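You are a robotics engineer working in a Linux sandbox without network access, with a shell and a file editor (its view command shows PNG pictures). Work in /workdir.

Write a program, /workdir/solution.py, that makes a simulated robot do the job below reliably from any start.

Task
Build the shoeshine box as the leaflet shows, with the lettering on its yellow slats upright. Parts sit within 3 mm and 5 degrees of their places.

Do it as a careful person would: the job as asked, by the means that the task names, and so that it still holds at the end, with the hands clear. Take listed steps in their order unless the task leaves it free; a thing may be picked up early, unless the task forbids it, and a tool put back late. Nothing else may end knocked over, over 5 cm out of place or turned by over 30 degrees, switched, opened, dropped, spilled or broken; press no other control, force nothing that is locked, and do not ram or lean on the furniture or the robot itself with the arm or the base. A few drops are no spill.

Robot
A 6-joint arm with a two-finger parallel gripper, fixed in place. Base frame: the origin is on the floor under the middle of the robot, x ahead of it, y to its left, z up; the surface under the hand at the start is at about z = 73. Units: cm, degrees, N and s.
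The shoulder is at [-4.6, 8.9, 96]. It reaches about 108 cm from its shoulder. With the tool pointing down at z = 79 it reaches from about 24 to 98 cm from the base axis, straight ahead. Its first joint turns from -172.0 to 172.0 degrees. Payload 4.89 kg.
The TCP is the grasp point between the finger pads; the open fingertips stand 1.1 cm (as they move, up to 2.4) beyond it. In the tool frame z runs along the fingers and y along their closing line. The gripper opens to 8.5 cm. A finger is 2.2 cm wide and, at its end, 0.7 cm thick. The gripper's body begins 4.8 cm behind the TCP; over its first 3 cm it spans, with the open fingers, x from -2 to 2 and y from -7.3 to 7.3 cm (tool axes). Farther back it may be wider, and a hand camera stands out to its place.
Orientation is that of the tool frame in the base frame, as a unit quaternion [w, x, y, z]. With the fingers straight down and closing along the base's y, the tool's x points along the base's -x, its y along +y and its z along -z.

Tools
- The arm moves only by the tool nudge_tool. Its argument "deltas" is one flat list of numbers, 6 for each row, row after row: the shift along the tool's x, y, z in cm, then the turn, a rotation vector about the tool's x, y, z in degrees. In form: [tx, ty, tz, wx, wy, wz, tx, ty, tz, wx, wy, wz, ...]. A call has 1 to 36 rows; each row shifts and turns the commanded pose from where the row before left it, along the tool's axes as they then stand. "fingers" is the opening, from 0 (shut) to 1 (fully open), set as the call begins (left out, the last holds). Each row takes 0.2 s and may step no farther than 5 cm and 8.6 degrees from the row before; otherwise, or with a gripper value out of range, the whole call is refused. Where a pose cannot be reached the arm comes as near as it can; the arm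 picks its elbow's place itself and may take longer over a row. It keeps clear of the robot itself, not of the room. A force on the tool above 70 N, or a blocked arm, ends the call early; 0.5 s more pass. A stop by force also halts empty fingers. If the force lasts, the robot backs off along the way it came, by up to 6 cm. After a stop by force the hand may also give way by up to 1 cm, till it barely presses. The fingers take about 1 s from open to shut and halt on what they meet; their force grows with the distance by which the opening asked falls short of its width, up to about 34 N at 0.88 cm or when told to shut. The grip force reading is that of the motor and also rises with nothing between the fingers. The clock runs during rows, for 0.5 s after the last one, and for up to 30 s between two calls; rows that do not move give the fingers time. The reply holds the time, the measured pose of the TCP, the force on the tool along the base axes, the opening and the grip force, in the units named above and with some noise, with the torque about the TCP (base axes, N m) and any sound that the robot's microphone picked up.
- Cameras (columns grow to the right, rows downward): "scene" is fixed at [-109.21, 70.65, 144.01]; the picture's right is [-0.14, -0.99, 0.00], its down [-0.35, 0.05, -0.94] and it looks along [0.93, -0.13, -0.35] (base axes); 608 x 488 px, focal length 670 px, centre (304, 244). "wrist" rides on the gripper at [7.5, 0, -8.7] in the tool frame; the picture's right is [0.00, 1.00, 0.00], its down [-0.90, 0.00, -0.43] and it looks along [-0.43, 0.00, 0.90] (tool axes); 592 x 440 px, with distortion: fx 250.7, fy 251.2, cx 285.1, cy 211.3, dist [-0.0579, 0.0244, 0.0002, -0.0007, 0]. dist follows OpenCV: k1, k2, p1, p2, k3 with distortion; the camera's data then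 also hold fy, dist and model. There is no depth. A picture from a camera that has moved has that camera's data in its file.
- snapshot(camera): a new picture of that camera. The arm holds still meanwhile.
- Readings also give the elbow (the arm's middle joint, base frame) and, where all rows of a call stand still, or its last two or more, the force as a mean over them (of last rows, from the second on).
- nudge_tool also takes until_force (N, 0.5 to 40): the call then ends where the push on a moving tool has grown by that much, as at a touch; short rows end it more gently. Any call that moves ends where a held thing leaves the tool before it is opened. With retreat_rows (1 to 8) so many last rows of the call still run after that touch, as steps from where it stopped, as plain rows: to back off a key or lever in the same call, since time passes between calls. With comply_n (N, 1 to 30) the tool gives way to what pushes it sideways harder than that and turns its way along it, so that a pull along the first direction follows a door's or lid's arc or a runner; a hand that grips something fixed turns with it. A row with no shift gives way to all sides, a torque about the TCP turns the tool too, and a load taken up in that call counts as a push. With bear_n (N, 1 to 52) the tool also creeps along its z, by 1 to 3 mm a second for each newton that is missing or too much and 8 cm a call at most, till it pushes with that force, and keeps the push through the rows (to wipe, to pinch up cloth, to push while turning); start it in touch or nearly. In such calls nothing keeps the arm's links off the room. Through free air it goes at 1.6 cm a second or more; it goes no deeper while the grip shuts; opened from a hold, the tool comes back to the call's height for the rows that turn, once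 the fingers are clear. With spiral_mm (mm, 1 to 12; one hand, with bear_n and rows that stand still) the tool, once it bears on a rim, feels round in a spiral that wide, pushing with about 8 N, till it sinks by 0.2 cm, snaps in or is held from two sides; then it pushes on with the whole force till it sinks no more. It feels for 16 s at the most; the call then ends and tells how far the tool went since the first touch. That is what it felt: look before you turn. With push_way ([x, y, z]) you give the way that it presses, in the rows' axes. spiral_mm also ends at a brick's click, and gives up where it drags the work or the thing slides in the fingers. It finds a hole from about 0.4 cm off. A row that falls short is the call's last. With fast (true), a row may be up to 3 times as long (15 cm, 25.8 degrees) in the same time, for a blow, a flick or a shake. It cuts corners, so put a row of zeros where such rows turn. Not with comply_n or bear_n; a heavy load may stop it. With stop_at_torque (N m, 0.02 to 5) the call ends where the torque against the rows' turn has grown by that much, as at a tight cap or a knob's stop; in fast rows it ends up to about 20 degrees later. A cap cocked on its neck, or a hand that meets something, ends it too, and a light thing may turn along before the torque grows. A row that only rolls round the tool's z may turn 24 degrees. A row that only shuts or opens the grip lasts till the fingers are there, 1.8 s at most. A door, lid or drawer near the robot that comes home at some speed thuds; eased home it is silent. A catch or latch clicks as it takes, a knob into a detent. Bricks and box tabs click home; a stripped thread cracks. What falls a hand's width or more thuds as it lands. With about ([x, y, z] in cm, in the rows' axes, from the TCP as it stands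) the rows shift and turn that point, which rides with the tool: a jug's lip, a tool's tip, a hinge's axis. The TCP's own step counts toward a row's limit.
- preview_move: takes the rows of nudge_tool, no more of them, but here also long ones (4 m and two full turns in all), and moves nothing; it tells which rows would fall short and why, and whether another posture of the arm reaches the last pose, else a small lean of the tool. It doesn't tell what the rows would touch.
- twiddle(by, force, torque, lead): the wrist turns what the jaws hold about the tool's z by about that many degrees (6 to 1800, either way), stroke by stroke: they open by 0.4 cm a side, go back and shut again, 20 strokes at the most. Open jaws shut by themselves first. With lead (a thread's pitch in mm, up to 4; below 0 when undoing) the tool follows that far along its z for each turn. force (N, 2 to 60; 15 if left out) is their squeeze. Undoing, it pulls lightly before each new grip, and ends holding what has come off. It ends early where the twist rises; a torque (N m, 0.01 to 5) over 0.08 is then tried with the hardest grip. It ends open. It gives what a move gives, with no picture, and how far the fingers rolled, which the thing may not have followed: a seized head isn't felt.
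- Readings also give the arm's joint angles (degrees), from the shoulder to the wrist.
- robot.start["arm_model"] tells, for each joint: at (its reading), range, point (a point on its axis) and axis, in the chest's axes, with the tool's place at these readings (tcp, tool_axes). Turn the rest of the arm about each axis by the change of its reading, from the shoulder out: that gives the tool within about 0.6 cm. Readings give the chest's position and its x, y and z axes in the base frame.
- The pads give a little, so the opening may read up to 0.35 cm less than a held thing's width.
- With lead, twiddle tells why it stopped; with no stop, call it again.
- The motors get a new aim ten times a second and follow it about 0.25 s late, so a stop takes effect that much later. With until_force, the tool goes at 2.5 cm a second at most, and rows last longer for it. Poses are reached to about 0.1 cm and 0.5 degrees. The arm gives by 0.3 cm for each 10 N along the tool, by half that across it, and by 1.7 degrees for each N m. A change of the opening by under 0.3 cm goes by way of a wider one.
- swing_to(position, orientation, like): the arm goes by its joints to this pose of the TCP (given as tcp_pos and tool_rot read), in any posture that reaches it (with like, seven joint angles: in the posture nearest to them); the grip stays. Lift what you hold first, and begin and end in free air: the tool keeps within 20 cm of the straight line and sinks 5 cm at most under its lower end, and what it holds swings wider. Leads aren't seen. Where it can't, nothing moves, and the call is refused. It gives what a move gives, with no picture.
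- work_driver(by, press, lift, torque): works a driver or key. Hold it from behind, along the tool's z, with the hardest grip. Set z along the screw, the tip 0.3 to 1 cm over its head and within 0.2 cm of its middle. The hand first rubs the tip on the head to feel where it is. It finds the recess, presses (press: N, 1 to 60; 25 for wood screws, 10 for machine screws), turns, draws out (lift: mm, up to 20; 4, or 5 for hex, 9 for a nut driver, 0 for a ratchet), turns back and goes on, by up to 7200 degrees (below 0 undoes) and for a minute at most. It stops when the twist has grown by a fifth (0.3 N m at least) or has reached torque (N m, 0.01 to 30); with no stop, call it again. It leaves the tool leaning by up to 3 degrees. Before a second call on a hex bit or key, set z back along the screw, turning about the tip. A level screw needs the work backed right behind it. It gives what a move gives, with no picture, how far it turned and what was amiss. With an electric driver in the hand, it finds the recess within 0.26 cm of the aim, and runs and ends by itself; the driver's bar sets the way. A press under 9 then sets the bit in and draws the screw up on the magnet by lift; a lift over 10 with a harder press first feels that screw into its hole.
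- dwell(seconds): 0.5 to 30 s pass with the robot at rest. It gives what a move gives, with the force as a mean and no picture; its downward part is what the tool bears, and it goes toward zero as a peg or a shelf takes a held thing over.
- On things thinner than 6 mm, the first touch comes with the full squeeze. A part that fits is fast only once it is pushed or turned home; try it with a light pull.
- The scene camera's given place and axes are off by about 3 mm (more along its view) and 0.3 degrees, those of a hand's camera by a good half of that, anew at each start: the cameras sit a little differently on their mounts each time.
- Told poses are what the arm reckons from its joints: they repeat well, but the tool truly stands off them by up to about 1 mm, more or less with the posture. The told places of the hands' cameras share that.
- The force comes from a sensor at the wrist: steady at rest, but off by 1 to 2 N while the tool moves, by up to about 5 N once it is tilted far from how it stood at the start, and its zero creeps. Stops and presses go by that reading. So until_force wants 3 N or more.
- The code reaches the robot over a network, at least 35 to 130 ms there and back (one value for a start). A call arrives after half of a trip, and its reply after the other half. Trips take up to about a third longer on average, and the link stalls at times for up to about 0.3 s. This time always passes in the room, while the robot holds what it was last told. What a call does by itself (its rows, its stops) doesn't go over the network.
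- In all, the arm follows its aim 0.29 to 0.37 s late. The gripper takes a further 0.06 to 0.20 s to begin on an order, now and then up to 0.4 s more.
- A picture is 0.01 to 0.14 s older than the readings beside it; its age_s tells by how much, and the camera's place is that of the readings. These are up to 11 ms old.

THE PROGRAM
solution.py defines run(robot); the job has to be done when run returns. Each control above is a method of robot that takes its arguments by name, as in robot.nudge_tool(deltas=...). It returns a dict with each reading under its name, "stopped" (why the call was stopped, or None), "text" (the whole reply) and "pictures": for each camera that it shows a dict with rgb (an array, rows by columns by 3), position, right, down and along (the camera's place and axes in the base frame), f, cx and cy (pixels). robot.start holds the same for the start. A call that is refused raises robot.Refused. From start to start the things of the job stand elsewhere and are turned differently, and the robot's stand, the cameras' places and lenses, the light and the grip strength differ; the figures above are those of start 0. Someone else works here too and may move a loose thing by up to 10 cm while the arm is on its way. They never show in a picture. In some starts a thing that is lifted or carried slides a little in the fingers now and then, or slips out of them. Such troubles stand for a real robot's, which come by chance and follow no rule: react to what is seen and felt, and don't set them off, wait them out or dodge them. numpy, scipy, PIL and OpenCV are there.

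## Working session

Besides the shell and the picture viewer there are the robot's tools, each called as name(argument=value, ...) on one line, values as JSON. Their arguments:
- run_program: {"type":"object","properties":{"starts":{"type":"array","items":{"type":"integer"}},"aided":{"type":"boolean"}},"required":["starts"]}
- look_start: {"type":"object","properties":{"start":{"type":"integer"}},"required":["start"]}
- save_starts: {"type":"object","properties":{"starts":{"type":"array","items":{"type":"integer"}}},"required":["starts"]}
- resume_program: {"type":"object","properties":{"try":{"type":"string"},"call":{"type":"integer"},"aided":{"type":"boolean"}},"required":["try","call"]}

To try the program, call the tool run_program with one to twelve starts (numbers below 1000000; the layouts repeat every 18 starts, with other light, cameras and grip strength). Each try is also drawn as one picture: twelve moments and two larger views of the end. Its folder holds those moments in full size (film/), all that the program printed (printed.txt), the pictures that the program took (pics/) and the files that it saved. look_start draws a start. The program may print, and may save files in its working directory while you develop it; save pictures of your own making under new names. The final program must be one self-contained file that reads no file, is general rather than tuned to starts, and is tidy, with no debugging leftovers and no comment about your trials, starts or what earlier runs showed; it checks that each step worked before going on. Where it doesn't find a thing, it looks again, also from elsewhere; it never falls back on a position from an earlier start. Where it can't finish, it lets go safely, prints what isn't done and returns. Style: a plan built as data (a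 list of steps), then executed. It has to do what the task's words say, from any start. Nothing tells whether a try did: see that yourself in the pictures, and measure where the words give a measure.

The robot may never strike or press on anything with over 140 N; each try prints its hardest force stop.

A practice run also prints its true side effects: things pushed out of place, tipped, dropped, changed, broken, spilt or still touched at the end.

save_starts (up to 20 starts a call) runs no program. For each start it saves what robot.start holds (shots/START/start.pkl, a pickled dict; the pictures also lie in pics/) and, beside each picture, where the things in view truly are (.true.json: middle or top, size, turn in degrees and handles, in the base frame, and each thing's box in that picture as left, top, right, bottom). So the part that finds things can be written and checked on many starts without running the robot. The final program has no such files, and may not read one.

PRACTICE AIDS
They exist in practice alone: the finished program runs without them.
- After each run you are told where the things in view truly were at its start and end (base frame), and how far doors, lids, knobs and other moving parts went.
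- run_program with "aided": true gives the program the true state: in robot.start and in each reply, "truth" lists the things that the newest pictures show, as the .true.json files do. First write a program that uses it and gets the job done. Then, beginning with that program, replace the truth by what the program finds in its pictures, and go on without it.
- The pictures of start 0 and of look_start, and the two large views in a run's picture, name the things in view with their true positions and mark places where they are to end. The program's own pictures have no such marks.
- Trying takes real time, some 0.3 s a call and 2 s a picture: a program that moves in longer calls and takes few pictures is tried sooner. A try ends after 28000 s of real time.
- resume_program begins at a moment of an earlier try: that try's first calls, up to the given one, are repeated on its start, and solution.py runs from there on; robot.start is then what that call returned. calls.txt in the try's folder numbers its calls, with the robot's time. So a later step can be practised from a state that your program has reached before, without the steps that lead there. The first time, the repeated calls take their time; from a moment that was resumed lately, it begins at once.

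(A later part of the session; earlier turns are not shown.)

```bash
cd /workdir && wc -l src/*.py && head -60 runs/020_start69/log.txt && cat dev/detall.sh
```

```text
   100 src/a_base.py
   202 src/b_shapes.py
   399 src/c_vision.py
   174 src/d_scene.py
   141 src/e_arm.py
   270 src/f_room.py
   357 src/g_plan.py
   105 src/h_hand.py
   250 src/i_eyes.py
   259 src/j_work.py
  2257 total
[23] survey 14 [(array([-0.25,  0.1 , -0.41]), array([-0.06,  0.01,  0.17])), (array([-0.23, -0.24,  0.46]), array([ 0.23, -0.08,  0.14]))]
[23] first end panel JOB stand_up notched slat [10.3 78.3 73.6] tilt 81 cost 3.4 w 3.5 4.9 slant 1 2s
[27]   confirm notched slat [(0.93, 137)] [-0.01  0.02 -0.03] [-0.   0.  -0.1]
[30]   confirm notched slat [(0.92, 101)] [-0.   -0.01  0.01] [-0.   0.   0.1]
[34]   closed 3.51 [0.39 0.2  0.66] [ 0.04 -0.   -0.03]
[37]   load [(0.84, 34), (0.87, 106)] [ 0.03 -0.   -0.03] [ 6.9 -0.1 -0. ] bite 0.63
[37]   stand_up
[41]   load [(0.84, 31), (0.38, 5)] [ 0.01 -0.02  0.  ] [0.7 0.2 0.1] bite 0.67
[47] TRUTH notched slat [34.3, 47.2, 74.2] -38.0 58 off [-0.06 -0.14 -0.69]
[52]   box None [0. 0. 0.] [ 0. -0.  0.]
[52]   confirm notched slat [(0.91, 90)] [-0.  0. -0.] [-0.2  0.1 -0. ]
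[54] TRUTH notched slat [34.9, 47.9, 74.8] -37.0 0 off [0.63 0.71 0.63]
[57]   confirm notched slat [(0.91, 76)] [-0. -0.  0.] [-0. -0. -0.]
[57] first end panel JOB insert end panel [49.9 34.5 81.3] tilt 0 cost 0.0 w 1.2 3.2 slant 0 9s
[62]   confirm end panel [(0.56, 217)] [-0.03  0.02 -0.04] [0.1 0.2 0. ]
[65]   confirm end panel [(0.52, 215)] [ 0.03 -0.01 -0.01] [ 0.1 -0.2 -0.1]
[69]   closed 1.2 [ 0.47 -0.03  0.56] [-0.1   0.05  0.05]
[72]   load [(0.49, 113), (0.78, 129)] [-0.05 -0.   -0.04] [ 0.  -0.1  0. ] bite 3.59
[76]   load [(0.49, 112), (0.82, 206)] [-0.08 -0.01  0.03] [ 0.  -0.1 -0. ] bite 3.56
[82]   press -0.07 [-0.51 -1.15  9.23] [-0.15  0.27  0.01]
[85]   load [(0.46, 106), (0.88, 151)] [ 0.02 -0.01 -0.03] [ 0.   0.1 -0. ] bite 3.59
[89]   sits first end panel True [(0.53, 197), (0.88, 174)] [-0.01  0.08 -0.04] [-0.1 -0.   0.3]
[89] second end panel JOB insert end panel [55.2 29.2 81.3] tilt 0 cost 0.0 w 1.2 3.2 slant 0 7s
[93]   confirm end panel [(0.57, 217)] [-0.02 -0.01  0.01] [ 0.2  0.1 -0. ]
[96]   confirm end panel [(0.52, 215)] [ 0.01 -0.    0.01] [ 0.1 -0.  -0. ]
[100]   closed 1.2 [0.45 0.3  0.54] [-0.18  0.06 -0.01]
[103]   load [(0.49, 116), (0.76, 128)] [-0.01  0.    0.05] [-0.   0.1  0. ] bite 3.44
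[108]   load [(0.44, 115), (0.74, 132)] [-0.04  0.   -0.02] [0.  0.1 0. ] bite 3.46
[116]   press -0.06 [-0.16 -0.94 11.8 ] [-0.17  0.2   0.02]
[119]   load [(0.47, 109), (0.72, 82)] [ 0.01  0.   -0.  ] [0.  0.1 0. ] bite 3.46
[123]   sits second end panel True [(0.47, 196), (0.76, 102)] [-0.02  0.   -0.04] [ 0.  -0.   0.2]
[123] first yellow slat JOB insert yellow slat [22.6 66.7 75.2] tilt 0 cost 0.0 w 0.8 2.8 slant 0 6s
[127]   confirm yellow slat [(0.94, 108)] [-0.01  0.07  0.02] [-0.1 -0.  -0. ]
[130]   confirm yellow slat [(0.93, 108)] [0.   0.03 0.  ] [ 0.1 -0.2  0.1]
[134]   closed 0.8 [0.5  0.55 0.46] [-0.01  0.08 -0.12]
[137]   load [(0.86, 38), (0.93, 108)] [ 0.01 -0.01  0.01] [-0.   0.1  0. ] bite 2.12
[143]   load [(0.85, 38), (0.89, 46)] [ 0.1  -0.   -0.01] [-0.  -0.2 -0. ] bite 2.13
[154]   press 0.02 [-2.29 -2.85 15.44] [-0.14  0.15 -0.09]
[157]   load [(0.82, 35), (0.0, 0)] [ 0.01 -0.   -0.  ] [-0.   0.7  0. ] bite 2.16
[161]   sits first yellow slat True [(0.93, 106), (0.0, 0)] [0.01 0.01 0.01] [0.1 0.3 0.1]
[161] second yellow slat JOB insert yellow slat [19.5 70.  75.2] tilt 0 cost 0.0 w 0.8 2.8 slant 0 7s
[167]   confirm yellow slat [(0.89, 124)] [-0.02  0.08  0.03] [0.3 0.2 0. ]
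[170]   confirm yellow slat [(0.93, 108)] [0.   0.01 0.02] [ 0.1 -0.1  0. ]
[174]   closed 0.8 [ 2.24 -1.41  0.41] [-0.    0.06 -0.01]
[177]   load [(0.79, 36), (0.94, 105)] [-0.01 -0.01  0.02] [-0.   0.2  0. ] bite 2.22
[182]   load [(0.86, 38), (0.85, 32)] [ 0.05 -0.   -0.04] [-0.  -0.3 -0. ] bite 2.26
[196]   press 0.04 [-1.37 -0.39 16.36] [-0.03  0.21 -0.01]
[199]   load [(0.85, 38), (0.23, 3)] [ 0.04 -0.    0.05] [-0.   0.5 -0. ] bite 2.22
[203]   sits second yellow slat True [(0.83, 114), (0.89, 51)] [-0.02  0.04  0.08] [-0.6  1.1  0.3]
[203] first notched slat JOB insert notched slat [34.8 47.9 74.7] tilt 0 cost 2.8 w 0.8 1.5 slant 0 5s
[206]   confirm notched slat [(0.82, 122)] [-0.06 -0.02  0.01] [0.1 0.1 0.1]
[209]   confirm notched slat [(0.76, 100)] [0.   0.02 0.02] [-0.   0.1 -0.1]
[213]   closed 0.8 [0.71 0.52 0.21] [-0.07  0.11 -0.06]
[216]   load [(0.74, 42), (0.84, 33)] [ 0.02 -0.   -0.02] [ 0. -0.  0.] bite 1.66
[221]   load [(0.72, 42), (0.91, 51)] [ 0.01 -0.   -0.02] [-0.   0.1 -0. ] bite 1.69
[231]   press 0.01 [-0.49 -0.47 10.32] [-0.1   0.12  0.03]
[234]   load [(0.82, 37), (0.0, 0)] [ 0.04 -0.   -0.01] [-0.   0.5  0. ] bite 1.71
[238]   sits first notched slat True [(0.83, 115), (0.0, 0)] [-0.03 -0.06  0.03] [ 0.1  0.1 -0.3]
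[238] second notched slat JOB insert notched slat [16.2 73.1 75.2] tilt 0 cost 0.0 w 0.8 2.8 slant 0 5s
[244]   confirm notched slat [(0.91, 122)] [-0.02  0.05 -0.02] [ 0.2 -0.2 -0. ]
cd /workdir; (python3 dev/det.py 4 18 19 20 21 23 24 25 26 > /tmp/a.txt &  python3 dev/det.py 27 28 29 30 31 32 33 34 35 > /tmp/b.txt; wait); cat /tmp/a.txt /tmp/b.txt
```

```bash
cd /workdir && cat src/a_base.py src/b_shapes.py
```

```text
"""Builds the shoeshine box of the leaflet. Lengths are in cm, poses are 4 x 4 matrices."""
import copy
import functools
import itertools
from dataclasses import dataclass, replace

import cv2
import numpy as np
from numpy.linalg import inv
from scipy import ndimage
from scipy.spatial import ConvexHull
from scipy.spatial.transform import Rotation

TABLE = 73.0
LOW, HIGH, CELL = np.array([-30.0, -15.0]), np.array([110.0, 110.0]), 0.5  # the mapped area and its grain
X, Y, Z = np.eye(3)


class Trouble(Exception):
    """An action did not work out."""


def note(*words):
    print(*words, flush=True)


# ---------------------------------------------------------------- poses

def pose(position=(0, 0, 0), rotation=None):
    T = np.eye(4)
    T[:3, 3] = position
    if rotation is not None:
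        T[:3, :3] = rotation
    return T


def matrix(rotvec):
    return cv2.Rodrigues(np.array(rotvec, float))[0]


def rotvec(R):
    return Rotation.from_matrix(R[:3, :3]).as_rotvec()


def shift(x=0.0, y=0.0, z=0.0):
    return pose((x, y, z))


def turn(axis, degrees):
    return pose(rotation=matrix(np.asarray(axis) * np.radians(degrees)))


def apply(T, points):
    return np.asarray(points) @ T[:3, :3].T + T[:3, 3]


def raised(T, height):
    return shift(z=height) @ T


def unit(v):
    return v / (np.linalg.norm(v, axis=-1, keepdims=True) + 1e-12)


def wrap(degrees):
    return (degrees + 180.0) % 360.0 - 180.0


def heading(v):
    return float(np.degrees(np.arctan2(v[1], v[0])))


def gap(A, B):
    """Distance and angle between two poses."""
    return np.linalg.norm(A[:3, 3] - B[:3, 3]), np.degrees(np.linalg.norm(rotvec(inv(A) @ B)))


def lean_and_yaw(R):
    """Splits a rotation into a lean (rotation vector) that follows a turn about the vertical."""
    axis = np.cross(Z, R[:3, 2])
    lean = unit(axis) * np.arctan2(np.linalg.norm(axis), R[2, 2])
    return lean, heading(matrix(-lean) @ R[:3, 0])


def tilt(T):
    """Angle between a pose's z axis and the vertical, either way up."""
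    return float(np.degrees(np.arccos(min(1.0, abs(T[2, 2])))))


def slant(tool):
    """How far the fingers point away from straight down."""
    return float(np.degrees(np.arccos(np.clip(-tool[2, 2], -1, 1))))


DOWN = turn(Y, 180)


def hand_pose(position, yaw, lean=(0, 0, 0)):
    """Fingers down, with the hand camera looking toward the heading yaw."""
    return pose(position, matrix(lean)) @ turn(Z, yaw) @ DOWN


# ---------------------------------------------------------------- shapes

class Shape:
    """A union of convex solids, each given as (corners, colour), sampled along its edges and faces."""

    def __init__(self, name, solids, circles=(), flips=(), spacing=0.4):
        self.name = name
        self.flips = [np.eye(4)] + [turn(axis, 180) for axis in flips]
        self.hulls = [ConvexHull(np.array(corners, float)) for corners, _ in solids]
        self.colours = [colour for _, colour in solids]
        self.solids = [hull.points[hull.vertices] for hull in self.hulls]
        planes = [np.unique(hull.equations.round(5), axis=0) for hull in self.hulls]
        most = max(map(len, planes))
        self.planes = np.array([np.resize(p, (most, 4)) for p in planes], np.float32)
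        self.corners = np.vstack(self.solids)
        self.middle, self.half = (self.corners.min(0) + self.corners.max(0)) / 2, np.ptp(self.corners, axis=0) / 2
        self.radius = np.linalg.norm(self.corners - self.middle, axis=1).max()
        self.sample_edges(circles, spacing)
        self.sample_faces(1.5 * spacing)
        points = np.vstack([self.corners, self.edge, self.skin[::3]])
        self.probes = points[np.unique(np.floor(points / (1.3 * spacing)), axis=0, return_index=True)[1]]
        self.probes = np.unique(np.vstack([self.corners, self.probes]), axis=0)

    def distance(self, points):
        """How far points lie outside the shape; below zero inside."""
        points = np.asarray(points, np.float32)
        return (self.planes[..., :3] @ points.T + self.planes[..., 3:]).max(1).min(0)

    def upmost(self, T):
        """Of the poses that look the same as this one, the one that is most nearly upright."""
        return max((T @ flip for flip in self.flips), key=lambda T: round(T[2, 2], 1))

    def nearest(self, points, limit):
        """The least distance of any of the points, up to a limit."""
        points = points[(np.abs(points - self.middle) < self.half + limit).all(1)]
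        return min(limit, self.distance(points).min()) if len(points) else limit

    def hit(self, origin, rays):
        """For each ray, the multiple of its length at which it enters the shape."""
        result = np.full(len(rays), np.inf)
        near = np.linalg.norm(np.cross(unit(rays), self.middle - origin), axis=1) < self.radius
        if near.any():
            rate = self.planes[..., :3] @ rays[near].T.astype(np.float32)
            rate[np.abs(rate) < 1e-7] = 1e-7
            t = -(self.planes[..., :3] @ origin.astype(np.float32) + self.planes[..., 3])[..., None] / rate
            enter, leave = np.where(rate < 0, t, -np.inf).max(1), np.where(rate > 0, t, np.inf).min(1)
            result[near] = np.where((enter < leave) & (enter > 0), enter, np.inf).min(0)
        return result

    def sample_edges(self, circles, spacing):
        rows = []
        for hull, colour in zip(self.hulls, self.colours):
            for i, face in enumerate(hull.simplices):
                for k, j in enumerate(hull.neighbors[i]):
                    n1, n2 = hull.equations[i, :3], hull.equations[j, :3]
                    if i < j and n1 @ n2 < 0.999:
                        a, b = hull.points[np.delete(face, k)]
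                        count = int(round(np.linalg.norm(b - a) / spacing))
                        rows += [[*a + (b - a) * (s + 0.5) / count, *unit(b - a), *n1, *n2, colour]
                                 for s in range(count)]
        rows = np.array(rows)
        point, n1, n2 = rows[:, :3], rows[:, 6:9], rows[:, 9:12]
        bare = [self.distance(point + 0.03 * a - 0.01 * unit(b - a * (a * b).sum(1)[:, None])) > 0
                for a, b in ((n1, n2), (n2, n1))]
        rows = [*rows[bare[0] & bare[1]]]
        for centre, radius, up in circles:
            for angle in np.arange(12) * np.pi / 6:
                out = np.array([np.cos(angle), np.sin(angle), 0])
                rows.append([*centre + radius * out, *np.cross(Z, out), *up * Z, *-out, self.colours[0]])
        rows = np.array(rows)
        self.edge, self.edge_way = rows[:, :3], rows[:, 3:6]
        self.edge_normals, self.edge_colour = rows[:, 6:12].reshape(-1, 2, 3), rows[:, 12].astype(int)

    def sample_faces(self, spacing):
        rows, rng = [], np.random.default_rng(0)
        for hull, colour in zip(self.hulls, self.colours):
            for face, plane in zip(hull.simplices, hull.equations):
                a, b, c = hull.points[face]
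                count = np.linalg.norm(np.cross(b - a, c - a)) / 2 / spacing ** 2
                rows += [[*p, *plane[:3], colour]
                         for p in rng.dirichlet([1, 1, 1], int(count + rng.random())) @ [a, b, c]]
        rows = np.array(rows)
        rows = rng.permutation(rows[self.distance(rows[:, :3] + 0.03 * rows[:, 3:6]) > 0])
        self.skin, self.skin_normal, self.skin_colour = rows[:, :3], rows[:, 3:6], rows[:, 6].astype(int)


def block(xs, ys, zs):
    return np.array(list(itertools.product(xs, ys, zs)), float)


def both(half):
    return -half, half


def either(*values):
    return tuple(sign * value for value in values for sign in (1, -1)[:1 + bool(value)])


def mirrored(outline):
    return list(outline) + [(a, -b) for a, b in outline]


def slab(outline, zs):
    return [(x, y, z) for x, y in outline for z in zs]


def bevelled(xs, ys, root, tip, bevel=0.13, length=0.2):
    """A block that narrows at its tip."""
    inset = np.array([bevel, -bevel])
    neck = tip - np.sign(tip - root) * length
    return np.vstack([block(xs, ys, (root, neck)), block(xs + inset, ys + inset, [tip])])


def slotted_board(half_x, half_y, half_z, half_slot):
    zs = both(half_z)
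    solids = [block(both(SLOT_X - 0.65), both(half_slot), zs)]
    for s in (-1, 1):
        solids.append(block(both(half_x), (s * half_slot, s * half_y), zs))
        solids.append(block((s * (SLOT_X + 0.65), s * half_x), both(half_slot), zs))
    return [(solid, BROWN) for solid in solids]


def end_panel():
    gable = [(x, s * y, z) for x in both(0.6) for s in (-1, 1) for y, z in ((7.4, 0), (7.4, 7.5), (2.8, 13.5))]
    ribs = [bevelled((0.6, 1.4), (y - 0.45, y + 0.45), 0, 7.3) for y in (-6.95, -5.15, 5.15, 6.95)]
    tenons = [bevelled(both(0.6), both(3.0), 0, -1.3), bevelled(both(0.6), both(1.5), 13.5, 14.8, 0.18, 0.28)]
    return [(gable, BLUE)] + [(solid, TAN) for solid in tenons + ribs]


def notched_slat():
    teeth = [(-10.35, -5.35), (-4.65, -0.35), (0.35, 4.65), (5.35, 10.35)]
    bar = bevelled(both(10.35), both(0.4), 0.55, -1.75)
    return [(bar, RED)] + [(bevelled(xs, both(0.4), 0.55, 1.75), RED) for xs in teeth]


def tread(outline, height, pegs):
    outline = np.array(mirrored(outline))
    rubber = outline * (1 - 0.24 / outline.max(0))
    ring = [(np.cos(a), np.sin(a)) for a in np.arange(8) * np.pi / 4]
    peg = np.array(slab(0.4 * np.array(ring), (0, -0.85)) + slab(0.27 * np.array(ring), [-1.1]))
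    solids = [(slab(outline, (0, height)), TAN), (slab(rubber, (height, height + 0.3)), DARK)]
    return solids + [(peg + x * X, TAN) for x in pegs]


BLUE, RED, YELLOW, BROWN, TAN, PAPER, DARK = range(7)
SLOT_X, GROOVE_Y, NOTCH_X, HOLES_X = 11.0, 6.05, 5.0, (4.0, 7.6)

FLOOR = Shape("floor board", slotted_board(13.5, 8.2, 0.8, 3.05), flips=(Z,))
PANEL = Shape("end panel", end_panel())
SLAT = Shape("yellow slat", [(bevelled(both(10.35), both(0.4), 1.75, -1.75), YELLOW)], flips=(Z,))
NOTCHED = Shape("notched slat", notched_slat(), flips=(Z,))
DIVIDER = Shape("divider", [(bevelled(both(0.3), both(5.4), 5.85, 0, 0.1, 0.15), TAN),
                            (block(both(0.3), both(6.9), (5.85, 8.2)), TAN)], flips=(Z,))
TOP = Shape("top board", slotted_board(12.8, 2.8, 0.7, 1.55), flips=(X, Y, Z),
            circles=[(np.array([s * x, 0, 0.7 * up]), 0.45, up) for x in HOLES_X for s in (-1, 1) for up in (-1, 1)])
SOLE = Shape("sole tread", tread([(-5.35, 1.9), (-5.05, 2.25), (-0.35, 2.85), (3.6, 2.25), (4.5, 1.85),
                                  (5.15, 1.1), (5.35, 0.4)], 1.0, (-2.6, 1.0)), spacing=0.25)
HEEL = Shape("heel tread", tread([(-3.7, 1.3), (-3.5, 1.95), (-3.0, 2.4), (-2.3, 2.55), (3.35, 2.35),
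                                  (3.7, 2.0)], 1.6, (-0.9, 2.7)), spacing=0.25)
LEAFLET = Shape("leaflet", [([(x, y, z) for x in both(21.0) for y, z in ((0, 0), (12.3, 26.5), (19.3, 0))], PAPER)],
                spacing=1.2)
LETTERING = ("  ######  ###  ###   ######  ######       ######  ###  ###  ##  ###  ###  ###### ",
             " ###  ##  ###  ###  ###  ##  ###         ###  ##  ###  ###  ##  #### ###  ###    ",
             "  ###     ########  ##   ##  ###          ####    ########  ##  ########  ###    ",
             "    ###   ########  ##   ##  #####          ####  ########  ##  ########  #####  ",
             "     #### ###  ###  ##   ##  ###              ### ###  ###  ##  ########  ###    ",
             " ###  ### ###  ###  ###  ##  ###         ###  ### ###  ###  ##  ### ####  ###    ",
             "  ######  ###  ###   #####   ######       ######  ###  ###  ##  ###  ###  ###### ")


def fingertip(width):
    """How far the fingertips stand beyond the TCP at this opening."""
    return -3.27 + np.sqrt(5.715 ** 2 - (width / 2 - 0.48) ** 2)


def hand_shape(width):
    """The gripper at an opening, with its camera, in the tool frame."""
    return hand_at(round(min(max(float(width), 0.0), 8.5), 1))


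@functools.cache
def hand_at(width):
    def link(half_x, *joints):
        return [(x, y + 0.6 * dy, z + 0.6 * dz) for x in both(half_x) for y, z in joints
                for dy, dz in ((1, 0), (0.7, 0.7), (0, 1), (-0.7, 0.7), (-1, 0), (0, -1), (0.7, -0.7))]

    tip, w = fingertip(width), width / 2
    elbow = 5.6 + 0.9 * np.sqrt(width / 8.5), -6.3 - 2.3 * width / 8.5
    finger = [block(both(1.1), (w, w + 0.65), (tip - 3.75, tip)),
              block(both(0.8), (w + 0.6, w + 1.3), (tip - 4.0, tip - 0.65)),
              link(1.35, (w + 0.75, tip - 4.3), (w + 2.4, tip - 4.9)),
              link(1.95, (w + 0.75, tip - 4.9), (1.27, -7.5)),
              link(1.35, (w + 2.4, tip - 4.9), elbow, (3.5, -9.5))]
    ring = [(3.8 * np.cos(a), 3.8 * np.sin(a)) for a in np.arange(12) * np.pi / 6]
    solids = [np.multiply(solid, (1, s, 1)) for s in both(1) for solid in finger]
    solids += [np.vstack([block(both(1.5), both(2.2), [-4.85]), block(both(1.5), both(4.2), (-8.2, -10.2))]),
               slab(ring, (-10.2, -19.0)), block((-5.5, -3.3), both(1.3), (-12.0, -8.2)),
               [(x, y, z) for y in both(1.3) for x, z in ((6.35, -9.4), (8.75, -8.3), (9.75, -10.5), (7.4, -11.6))],
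               [(x, y, z) for y in both(0.6) for x, z in ((3.7, -12.6), (3.7, -11.6), (6.8, -10.3), (7.2, -11.1))]]
    return Shape("hand", [(solid, DARK) for solid in solids], spacing=0.8)
```

```bash
cd /workdir && cat src/d_scene.py
```

```text
# ---------------------------------------------------------------- the scene

def lying(height, axis=X, degrees=0):
    return shift(z=TABLE + height) @ turn(axis, degrees)


# How many there are of each shape, and the ways that it usually lies.
STOCK = {
    PANEL: (2, [lying(1.6)]),
    FLOOR: (1, [lying(0.8)]),
    DIVIDER: (3, [lying(0.5)]),
    TOP: (1, [lying(1.0), lying(2.1)]),
    NOTCHED: (2, [lying(2.0), lying(0.6, X, 90), lying(1.8, X, 50)]),
    SLAT: (2, [lying(2.0), lying(0.6, X, 90), lying(1.8, X, 50)]),
    SOLE: (1, [lying(1.0), lying(1.6)]),
    HEEL: (1, [lying(1.0), lying(1.6)]),
}


def tumbled(shape, levels):
    """The many ways that a shape may lie after a fall, on things as high as the levels."""
    long = shape.half[0] > 10
    slopes, rolls = either(0, 12, 26, 42, 60) if long else either(0, 22, 45, 68, 90), np.arange(0, 360, 30 if long else 22.5)
    ways = []
    for T in (turn(Y, slope) @ turn(X, roll) for slope in slopes for roll in rolls):
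        if all((T @ flip)[2] @ other[2] < (0.98 if long else 0.95) for other in ways for flip in shape.flips):
            ways.append(T)
    return [raised(T, TABLE + level - apply(T, shape.corners)[:, 2].min()) for T in ways for level in levels]


# Moves that leave a shape's outline nearly the same.
REVERSALS = {PANEL: turn(Z, 180), NOTCHED: turn(X, 180), SOLE: turn(Z, 180), HEEL: turn(Z, 180)}
ROCKING = [turn(axis, degrees) for axis in (X, Y) for degrees in both(10)]
SLIPS = {DIVIDER: [shift(y=y) for y in both(1.5)], SOLE: ROCKING, HEEL: ROCKING}


def overlap(thing, other):
    """How deep two things reach into each other, where they do."""
    if np.linalg.norm(thing.middle - other.middle) > thing.shape.radius + other.shape.radius:
        return 0.0
    return max(np.mean(b.distance(apply(a.T, a.shape.skin[:200])) < 0.15) for a, b in ((thing, other), (other, thing)))


def lettering(thing, views, others):
    """Above zero if a slat's lettering stands upright in its frame, below if it is upside down."""
    ink = cv2.GaussianBlur(np.float32([[c == "#" for c in row] for row in LETTERING]), (0, 0), 1.0, sigmaY=0.3)
    ink = (ink - ink.mean(1, keepdims=True)) - (ink - ink.mean(1, keepdims=True))[::-1, ::-1]
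    x, z = np.meshgrid(np.linspace(-6, 6, ink.shape[1]), np.linspace(1.05, -1.05, ink.shape[0]))
    total = 0.0
    for view in views:
        toward = unit(apply(inv(thing.T), view.camera[:3, 3]))[1]
        side = np.sign(toward)
        points = apply(thing.T, np.c_[-side * x.ravel(), np.full(x.size, 0.42 * side), z.ravel()])
        free = view.shows(points) & ~hidden(view, points, [other for other in others if other is not thing])
        if abs(toward) > 0.2 and free.mean() > 0.3:
            free, shade = free.reshape(x.shape), sample(view.image, view.project(points)[0].reshape(*x.shape, 2))[..., 0]
            shade = (shade - (shade * free).sum(1, keepdims=True) / (free.sum(1, keepdims=True) + 1e-6)) * free
            total -= (unit(shade.ravel()) @ unit(ink.ravel())) * abs(toward)
    return total


def settle(thing, views, others, reaches=(5, 3.5, 2.5, 1.5)):
    """Fits a rough pose and those that look like it, and keeps the best; gives how well the views bear it out."""
    shape, quality = thing.shape, -1.0
    for twist in [np.eye(4)] + ([REVERSALS[shape]] if shape in REVERSALS else []) + SLIPS.get(shape, []):
        trial = Thing(shape, thing.T @ twist)
        fit([trial], views, others, reaches)
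        value = agreement(trial, views, others)[0]
        if value + 0.025 * (trial.T - thing.T)[2, 2] > quality:
            quality, thing.T = value, trial.T
        if quality < 0.15:
            break
    if shape is SLAT and lettering(thing, views, others) < -0.15 * thing.T[2, 2]:
        thing.T = thing.T @ turn(X, 180)
    return quality


def check_way_round(thing, views, others):
    """Reverses a pose if the views clearly show the thing the other way round."""
    if thing.shape is SLAT and lettering(thing, views, others) < -0.2:
        thing.T = thing.T @ turn(X, 180)
    elif thing.shape in REVERSALS:
        twin = Thing(thing.shape, thing.T @ REVERSALS[thing.shape])
        others = [other for other in others if other is not thing]
        fit([twin], views, others, (6, 4, 2.5, 1.5), {twin: (twin.T, certainty(0.15, 1.2))})
        if agreement(twin, views, others)[0] > agreement(thing, views, others)[0] + 0.08:
            thing.T = twin.T


def cameras_of(views):
    return list(dict.fromkeys(view.device for view in views))


def best_fit(thing, views, others, starts, weight, favour=0.03):
    """Fits from several poses and keeps the best, the first one in case of doubt; gives its agreement."""
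    others, cameras, results = [other for other in others if other is not thing], cameras_of(views), []
    for T in starts:
        trial = Thing(thing.shape, T)
        for camera in cameras:
            camera.mount = camera.belief[0]
        fit([trial], views, others, (7, 4.5, 2.5, 1.5), {trial: (T, weight)}, cameras)
        values, counts = np.transpose([agreement(trial, [view], others) for view in views])
        counts = np.minimum(counts, 30)
        results.append((values @ counts / max(counts.sum(), 20), trial.T, [camera.mount for camera in cameras]))
    quality, thing.T, mounts = max(results, key=lambda entry: entry[0] + favour * (entry is results[0]))
    for camera, mount in zip(cameras, mounts):
        camera.mount = mount
    return quality


def best_views(views, point, most):
    """The views that show a point from nearest by."""
    point = np.array([point])
    views = [view for view in views if view.shows(point + [[3, 0, 0], [-3, 0, 0], [0, 3, 0], [0, -3, 0]]).any()]
    return sorted(views, key=lambda view: np.linalg.norm(view.camera[:3, 3] - point))[:most]


def find(shape, count, attitudes, cloud, views, others, least=0.3):
    """Up to count things of a shape that the views show, besides the others."""
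    rough = sorted((entry for attitude in attitudes for entry in search(cloud, shape, attitude, count + 3)),
                   key=lambda entry: -entry[0])
    trials = []
    for score, T in rough[:3 * count + 4 + len(attitudes) // 3]:
        thing = Thing(shape, T)
        trials += [(score, Thing(shape, T)), (polish(cloud, thing), thing)]
    found, tried = [], []
    for _, thing in sorted(trials, key=lambda entry: -entry[0]):
        sure = [other for quality, other in found if quality > 0.7]
        if len(sure) >= count or len(tried) == 30 + 6 * count:
            break
        if (any(overlap(thing, other) > 0.3 for other in sure + others)
                or sum(np.linalg.norm(thing.middle - middle) < 3 for middle in tried) > 15):
            continue
        tried.append(thing.middle)
        quality = settle(thing, best_views(views, thing.middle, 7), others + sure)
        if thing.corners[:, 2].min() > TABLE - 1.0:
            found.append((quality, thing))
    result = []
    for quality, thing in sorted(found, key=lambda entry: -entry[0]):
        if quality > least and len(result) < count and all(overlap(thing, other) < 0.3 for other in others + result):
            result.append(thing)
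    return result


def find_leaflet(cloud, parts):
    """The leaflet, which faces the parts and stands clear of them."""
    middles = np.array([part.middle for part in parts])
    for _, T in search(cloud, LEAFLET, lying(0.0), 12):
        leaflet = Thing(LEAFLET, T)
        if leaflet.distance(middles).min() > 0 and apply(inv(T), middles)[:, 1].mean() < -5:
            return leaflet


def find_racks(views, things):
    """Spots at which something low and brown stands on the table, besides the things."""
    return Cloud(views, without=things).spots(BROWN, TABLE + 1.0, 0.42)


def white_balance(device, views):
    """Sets a camera's colour cast so that the table is grey."""
    grid = block(range(-10, 90, 2), range(-10, 100, 2), [TABLE])
    grid = grid[np.abs(np.hypot(grid[:, 0], grid[:, 1]) - 65) < 20]
    colours = np.vstack([view.at(cv2.blur(view.image, (5, 5)), view.project(grid[view.shows(grid)])[0])
                         for view in views])
    colours = colours[(colours.mean(1) > 25) & (colours.mean(1) < 200)]
    colours, grey = colours / colours.mean(1, keepdims=True), np.ones(3)
    for radius in (0.2, 0.12, 0.07, 0.05, 0.05):
        near = colours[np.linalg.norm(colours - grey, axis=1) < radius]
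        grey = np.median(near, 0) if len(near) > 20 else grey
    device.balance = 1 / grey
    for view in views:
        view.paint()
```

```bash
cd /workdir && cat src/i_eyes.py
```

```text
# ---------------------------------------------------------------- the eyes

# Where the hand camera looks at the whole table from: bearing, radius and roll against the bearing.
SURVEYS = [[(15, 52, 0), (40, 52, 0), (65, 52, 0), (90, 54, 0), (95, 76, -90), (77, 76, -90), (59, 76, -90),
            (41, 76, -90), (23, 70, -90), (30, 66, 110), (62, 72, 110)],
           [(100, 62, 70), (78, 82, 45), (52, 82, 45), (26, 80, 45), (5, 58, 70), (25, 44, -130), (50, 44, -130),
            (75, 50, -130)]]

# The agreement with a picture that a part has at least when it is where it is thought to be.
SURE = {PANEL: 0.3, SOLE: 0.35, HEEL: 0.35, FLOOR: 0.35, TOP: 0.45, SLAT: 0.5, NOTCHED: 0.5, DIVIDER: 0.5}


def level(floor, doubt):
    """The belief that the floor board lies flat on the table, about where it is."""
    return (pose([*floor.T[:2, 3], TABLE + 0.8]) @ turn(Z, heading(floor.T[:3, 0])),
            certainty((doubt, doubt, 0.02), (0.1, 0.1, 5 * doubt)))


class Eyes:
    """Keeps what is known of the room in step with the pictures."""

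    def __init__(self, robot, hand):
        self.robot, self.hand, self.arm, self.room = robot, hand, hand.arm, hand.room
        self.cameras = {"wrist": Camera(certainty(0.3, 0.2)), "scene": Camera(certainty(0.5, 0.4))}

    def look(self, camera="wrist"):
        picture, device = self.robot.snapshot(camera=camera)["pictures"][camera], self.cameras[camera]
        device.mount = device.belief[0]
        return View(picture, device, self.arm.tool, self.arm.width, self.arm.body(self.arm.joints))

    def look_twice(self):
        return [self.look(), self.look("scene")]

    def tour(self, poses):
        """Views from as many of the poses as the arm can get to."""
        arm, hand, views = self.arm, self.hand, []
        load = (hand.held, hand.grip.hold) if hand.held else ()
        hang = arm.tool[2, 3] - hand.held.corners[:, 2].min() if load else 0.0
        for wish in poses:
            for T in [self.room.over(wish, wish[2, 3] + hang + extra) for extra in (0, 5, 10)]:
                if self.room.passable([T], arm.width if load else 8.5, 2.2, *load):
                    across, down = self.room.route(arm.aim, T, (arm.width, arm.width if load else 8.5), *load)
                    if not hand.move(across + down + [T]):
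                        raise Trouble("the arm was stopped on its way")
                    if not load:
                        hand.open(8.5)
                    arm.trim()
                    views.append(self.look())
                    views[-1].clear = views[-1].clear_of(load[:1])
                    break
        return views

    def sweep(self, stations):
        return self.tour([self.arm.from_polar([bearing, radius, TABLE + 31, 0, 0, 0, bearing + roll])
                          for bearing, radius, roll in stations])

    def circle(self, point, radius=6.0, height=22.0):
        """Views of a point from four sides."""
        swing = self.arm.swing(hand_pose(point, 0))
        rolls = np.array([-135, -45, 45, 135]) * (-1 if self.arm.polar(self.arm.aim)[6] > swing else 1)
        return self.tour([pose([*point[:2], TABLE + height]) @ turn(Z, swing + roll) @ shift(x=-radius) @ DOWN
                          for roll in rolls])

    def survey(self):
        """Finds all things, and learns how the cameras sit and where the table is free."""
        room, wrist, scene, views = self.room, self.cameras["wrist"], self.cameras["scene"], []
        for stations in SURVEYS:
            if len(room.things) <= len(room.parts):
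                views += self.sweep(stations)
                white_balance(wrist, views)
                cloud = Cloud(views)
                for shape, (_, usual) in STOCK.items():
                    self.recognise(shape, usual + (tumbled(shape, (0, 1.5)) if stations is SURVEYS[1] else []),
                                   cloud, views, 0.3)
                if room.leaflet.lost and room.things:
                    room.leaflet = find_leaflet(cloud, room.things) or room.leaflet
        if room.floor.lost:
            raise Trouble("the floor board is not to be found")
        parts = room.loose + [room.floor]
        fit(parts, views, room.things, (3, 2, 1.5, 1.5), {room.floor: level(room.floor, 10.0)}, [wrist])
        wrist.belief = wrist.mount, certainty(0.02, 0.1, lever=32 * Z)
        room.map_table(find_racks(views, room.things))
        view = self.look("scene")
        white_balance(scene, [view])
        beliefs = {part: (part.T, certainty(0.02, 0.1)) for part in parts}
        fit(parts, [view], room.things, (12, 9, 6, 4, 3, 2, 1.5), beliefs, [scene])
        scene.belief = scene.mount, certainty(0.12, 0.3, lever=apply(inv(view.camera), room.floor.middle))

    def recognise(self, shape, attitudes, cloud, views, least):
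        """Gives the lost parts of a shape the poses at which the views show such parts."""
        room = self.room
        lost = [part for part in room.parts if part.lost and part.shape is shape and part not in room.built.values()]
        for part, found in zip(lost, find(shape, len(lost), attitudes, cloud, views, room.things, least) if lost else []):
            part.T, part.lost = shape.upmost(found.T), False

    def rating(self, thing, views, others, enough=25):
        """The best agreement in any view that shows enough of a thing; None if no view does."""
        return max((value for value, count in (agreement(thing, [view], others) for view in views) if count >= enough),
                   default=None)

    def confirm(self, thing, views, doubt=0.15):
        """Brings a thing's pose up to date; it counts as lost unless the views show it there."""
        fit([thing], views, self.room.things, (6, 4, 2.5, 1.5), {thing: (thing.T, certainty(doubt, 8 * doubt))})
        if (self.rating(thing, views, self.room.things, 15) or 0.0) < SURE[thing.shape] / (1 + thing.doubts / 2):
            thing.lost, thing.doubts = True, thing.doubts + 1
            raise Trouble(f"the {thing.shape.name} is not where it was")

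    def check_loose(self, views, point, reach):
        """Follows the loose things near a point and marks those that are gone; tells whether all kept still."""
        still = True
        for thing in self.room.loose:
            if thing is not self.hand.held and thing.distance([point])[0] < reach:
                trial, others = Thing(thing.shape, thing.T), [other for other in self.room.things if other is not thing]
                before, count = agreement(trial, views, others)
                if count >= 45 and before < 1.3 * SURE[thing.shape]:
                    fit([trial], views, others, (8, 6, 4, 2.5, 1.5), {trial: (thing.T, certainty(0.4, 4.0))})
                    after = agreement(trial, views, others)[0]
                    if after > max(1.3 * before, 1.3 * SURE[thing.shape]):
                        still, thing.T = still and gap(thing.T, trial.T)[0] < 0.3, trial.T
                    elif before < (0.6 if len(views) == 1 else 1.0) * SURE[thing.shape] / (1 + thing.doubts):
                        still, thing.lost, thing.doubts = False, True, thing.doubts + 1
        return still

    def fit_box(self, views, move, doubt):
        """How well the views bear the box out (None if they hardly show it), and where, starting from a move of it."""
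        box = [Thing(part.shape, move @ part.T) for part in self.room.box]
        firm = [part for part in box if part.shape is not DIVIDER]
        others = [thing for thing in self.room.things if thing not in self.room.box] + box

        def rate(camera):
            own = [view for view in views if view.device is camera]
            values, counts = np.transpose([agreement(part, own, others) for part in firm])
            return values @ counts / max(1, counts.sum()), counts.sum()

        counts = {camera: rate(camera)[1] for camera in cameras_of(views)}
        cameras = [camera for camera in counts if counts[camera] >= max(40, min(200, max(counts.values())))]
        fit(firm, [view for view in views if view.device in cameras], others,
            [reach for reach in (12, 9, 6, 4, 2.5, 1.5) if reach < 6 + 20 * doubt], {box[0]: level(box[0], doubt)},
            [camera for camera in cameras if camera is self.cameras["scene"]], rigid=True)
        return max((rate(camera)[0] for camera in cameras), default=None), box[0].T

    def put_box(self, T):
        self.room.floor.T, self.room.floor.lost = T, False
        for step, part in self.room.built.items():
            self.room.install(step, part)

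    def check_box(self, views):
        """Follows the box; tells whether it is about where it was."""
        for doubt in (0.04, 0.6):
            value, T = self.fit_box(views, np.eye(4), doubt)
            if value is None:
                return not self.room.floor.lost
            if value > 0.42 / (1 + self.room.floor.doubts / 2):
                self.put_box(T)
                return True
        self.room.floor.lost = True
        return False

    def find_box(self, views, cloud):
        """Finds a box that was moved, by an end panel or else by its floor board."""
        room = self.room
        marks = [part for part in room.box if part.shape is PANEL] or [room.floor]
        others = [thing for thing in room.things if thing not in room.box]
        moves = [found.T @ flip @ inv(mark.T) for mark in marks for flip in mark.shape.flips
                 for found in find(mark.shape, len(marks), STOCK[mark.shape][1], cloud, views, others, 0.2)]
        results = [self.fit_box(views, move, 0.5) for move in [np.eye(4)] + moves]
        value, T = max(results, key=lambda result: (result[0] or 0.0) - gap(result[1], room.floor.T)[1] / 3000)
        if (value or 0.0) > 0.3:
            room.floor.doubts += room.floor.lost and gap(T, room.floor.T)[0] < 0.2
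            self.put_box(T)

    def review(self, views, point, reach, least):
        """Checks all that lies near a point against the views, and searches them for what is lost."""
        room = self.room
        low, high = np.maximum(LOW, point[:2] - reach), np.minimum(HIGH, point[:2] + reach)
        if not self.check_box(views) or np.linalg.norm((room.floor.middle - point)[:2]) < 12:
            self.find_box(views, Cloud(views, low, high))
        self.check_loose(views, point, reach)
        heights = [part.corners[:, 2].max() - TABLE for part in room.box if part.distance([point])[0] < reach / 2]
        for shape in dict.fromkeys(part.shape for part in room.parts if part.lost and part is not room.floor):
            alike = [thing for thing in room.things if thing.shape.colours[0] == shape.colours[0]]
            cloud = Cloud(views, low, high, alike)
            doubts = min(part.doubts for part in room.parts if part.lost and part.shape is shape)
            self.recognise(shape, STOCK[shape][1], cloud, views, 0.7)
            self.recognise(shape, STOCK[shape][1] + tumbled(shape, np.arange(0, max(heights + [0]) + 2, 1.6)),
                           cloud, views, max(least, 1.05 * SURE[shape] / (1 + doubts // 2 / 4)))

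    def search(self, shape, point=None):
        """Looks round a point and round each lost part's last place, then at the whole table if need be."""
        def lost():
            return [part for part in self.room.parts
                    if part.lost and (part.shape in (shape, FLOOR) or part.doubts < 4 and part.T is not None)]

        views, places = [], [] if point is None else [point]
        for place in places + [part.middle for part in lost() if part.T is not None]:
            if place is point or lost() and all(np.linalg.norm((place - other)[:2]) > 7 for other in places):
                places.append(place)
                views += self.circle(place)
                self.review(views[-4:], place, 23.0, 0.45)
        for stations in SURVEYS:
            if lost():
                views += self.sweep(stations)
                self.review(views, np.r_[(LOW + HIGH) / 2, TABLE], 75.0, 0.3)
        for part in lost():
            part.doubts += 2
        for part in lost():
            if part.shape in (shape, FLOOR) and not any(other.shape is part.shape for other in self.room.loose):
                raise Trouble(f"the {part.shape.name} is not to be found")

    def check_load(self, views):
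        """Finds how the held part lies in the fingers by now."""
        held, grip, tool = self.hand.held, self.hand.grip, self.arm.tool
        wide, tips = grip.width > WIDE, shift(z=fingertip(grip.width))
        pads = tool @ tips @ shift(z=-grip.bite / 2) @ turn(Y, heading(-tool[2, [2, 0]]))
        turns = 2.0 if wide else 0.12, 2.0, 2.0 if held.shape in (SOLE, HEEL) else 0.12
        weight = certainty((0.08, 0.012, 0.3), turns, pads[:3, :3], pads[:3, 3] - held.middle)
        slides = [shift(z=z) for z in np.arange(0, max(grip.bite, 0) + 0.4, 0.7)]
        twists = [turn(Y, degrees) for degrees in either(8, 16, 28, 42, 58, 75)] + [shift(x=x) for x in either(1.2, 2.5)]
        twists += [turn(X, degrees) for degrees in either(9, 18, 28)] * wide
        quality, T = 0.0, tool @ grip.hold
        for changes in (slides, [slide @ twist for slide in slides[::2] for twist in twists]):
            if quality < 1.35 * SURE[held.shape]:
                starts = [pads @ change @ inv(pads) @ tool @ grip.hold for change in changes]
                value = best_fit(held, views, self.room.things, starts, weight)
                if value > max(0.2, quality + 0.08):
                    quality, T = value, held.T
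        held.T, hold = T, inv(tool) @ T
        grip.bite -= (inv(tips) @ hold @ inv(grip.hold) @ tips)[2, 3]
        grip.hold = hold

    def seat(self, step, views):
        """Where a step's seat is, going by the parts that guide the new one into it."""
        room = self.room
        guides = [part for part in room.box if part.shape in step.guides]
        trials = [Thing(part.shape, part.T) for part in guides]
        fit(trials, views, [thing for thing in room.things if thing not in guides], (2.5, 1.5),
            {trials[0]: (trials[0].T, certainty((0.08, 0.08, 0.03), (0.1, 0.1, 0.4)))}, rigid=True)
        return trials[0].T @ inv(guides[0].T) @ room.floor.T @ step.seat

    def sits(self, step, part, views):
        """Whether the views show a part in its seat. The part gets the pose at which they show it."""
        seat = self.room.floor.T @ step.seat
        part.T = seat
        views = [view for view in views if agreement(part, [view], self.room.things)[1] > 12]
        best_fit(part, views or [self.look()], self.room.things, [raised(seat, up) for up in (0, 0.7, 1.4)],
                 certainty(0.2, 2.0), 0.08)
        return (in_seat(self.room, step, part)
                and (self.rating(part, views, self.room.things, 15) or 0.0) > 0.8 * SURE[part.shape])
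```

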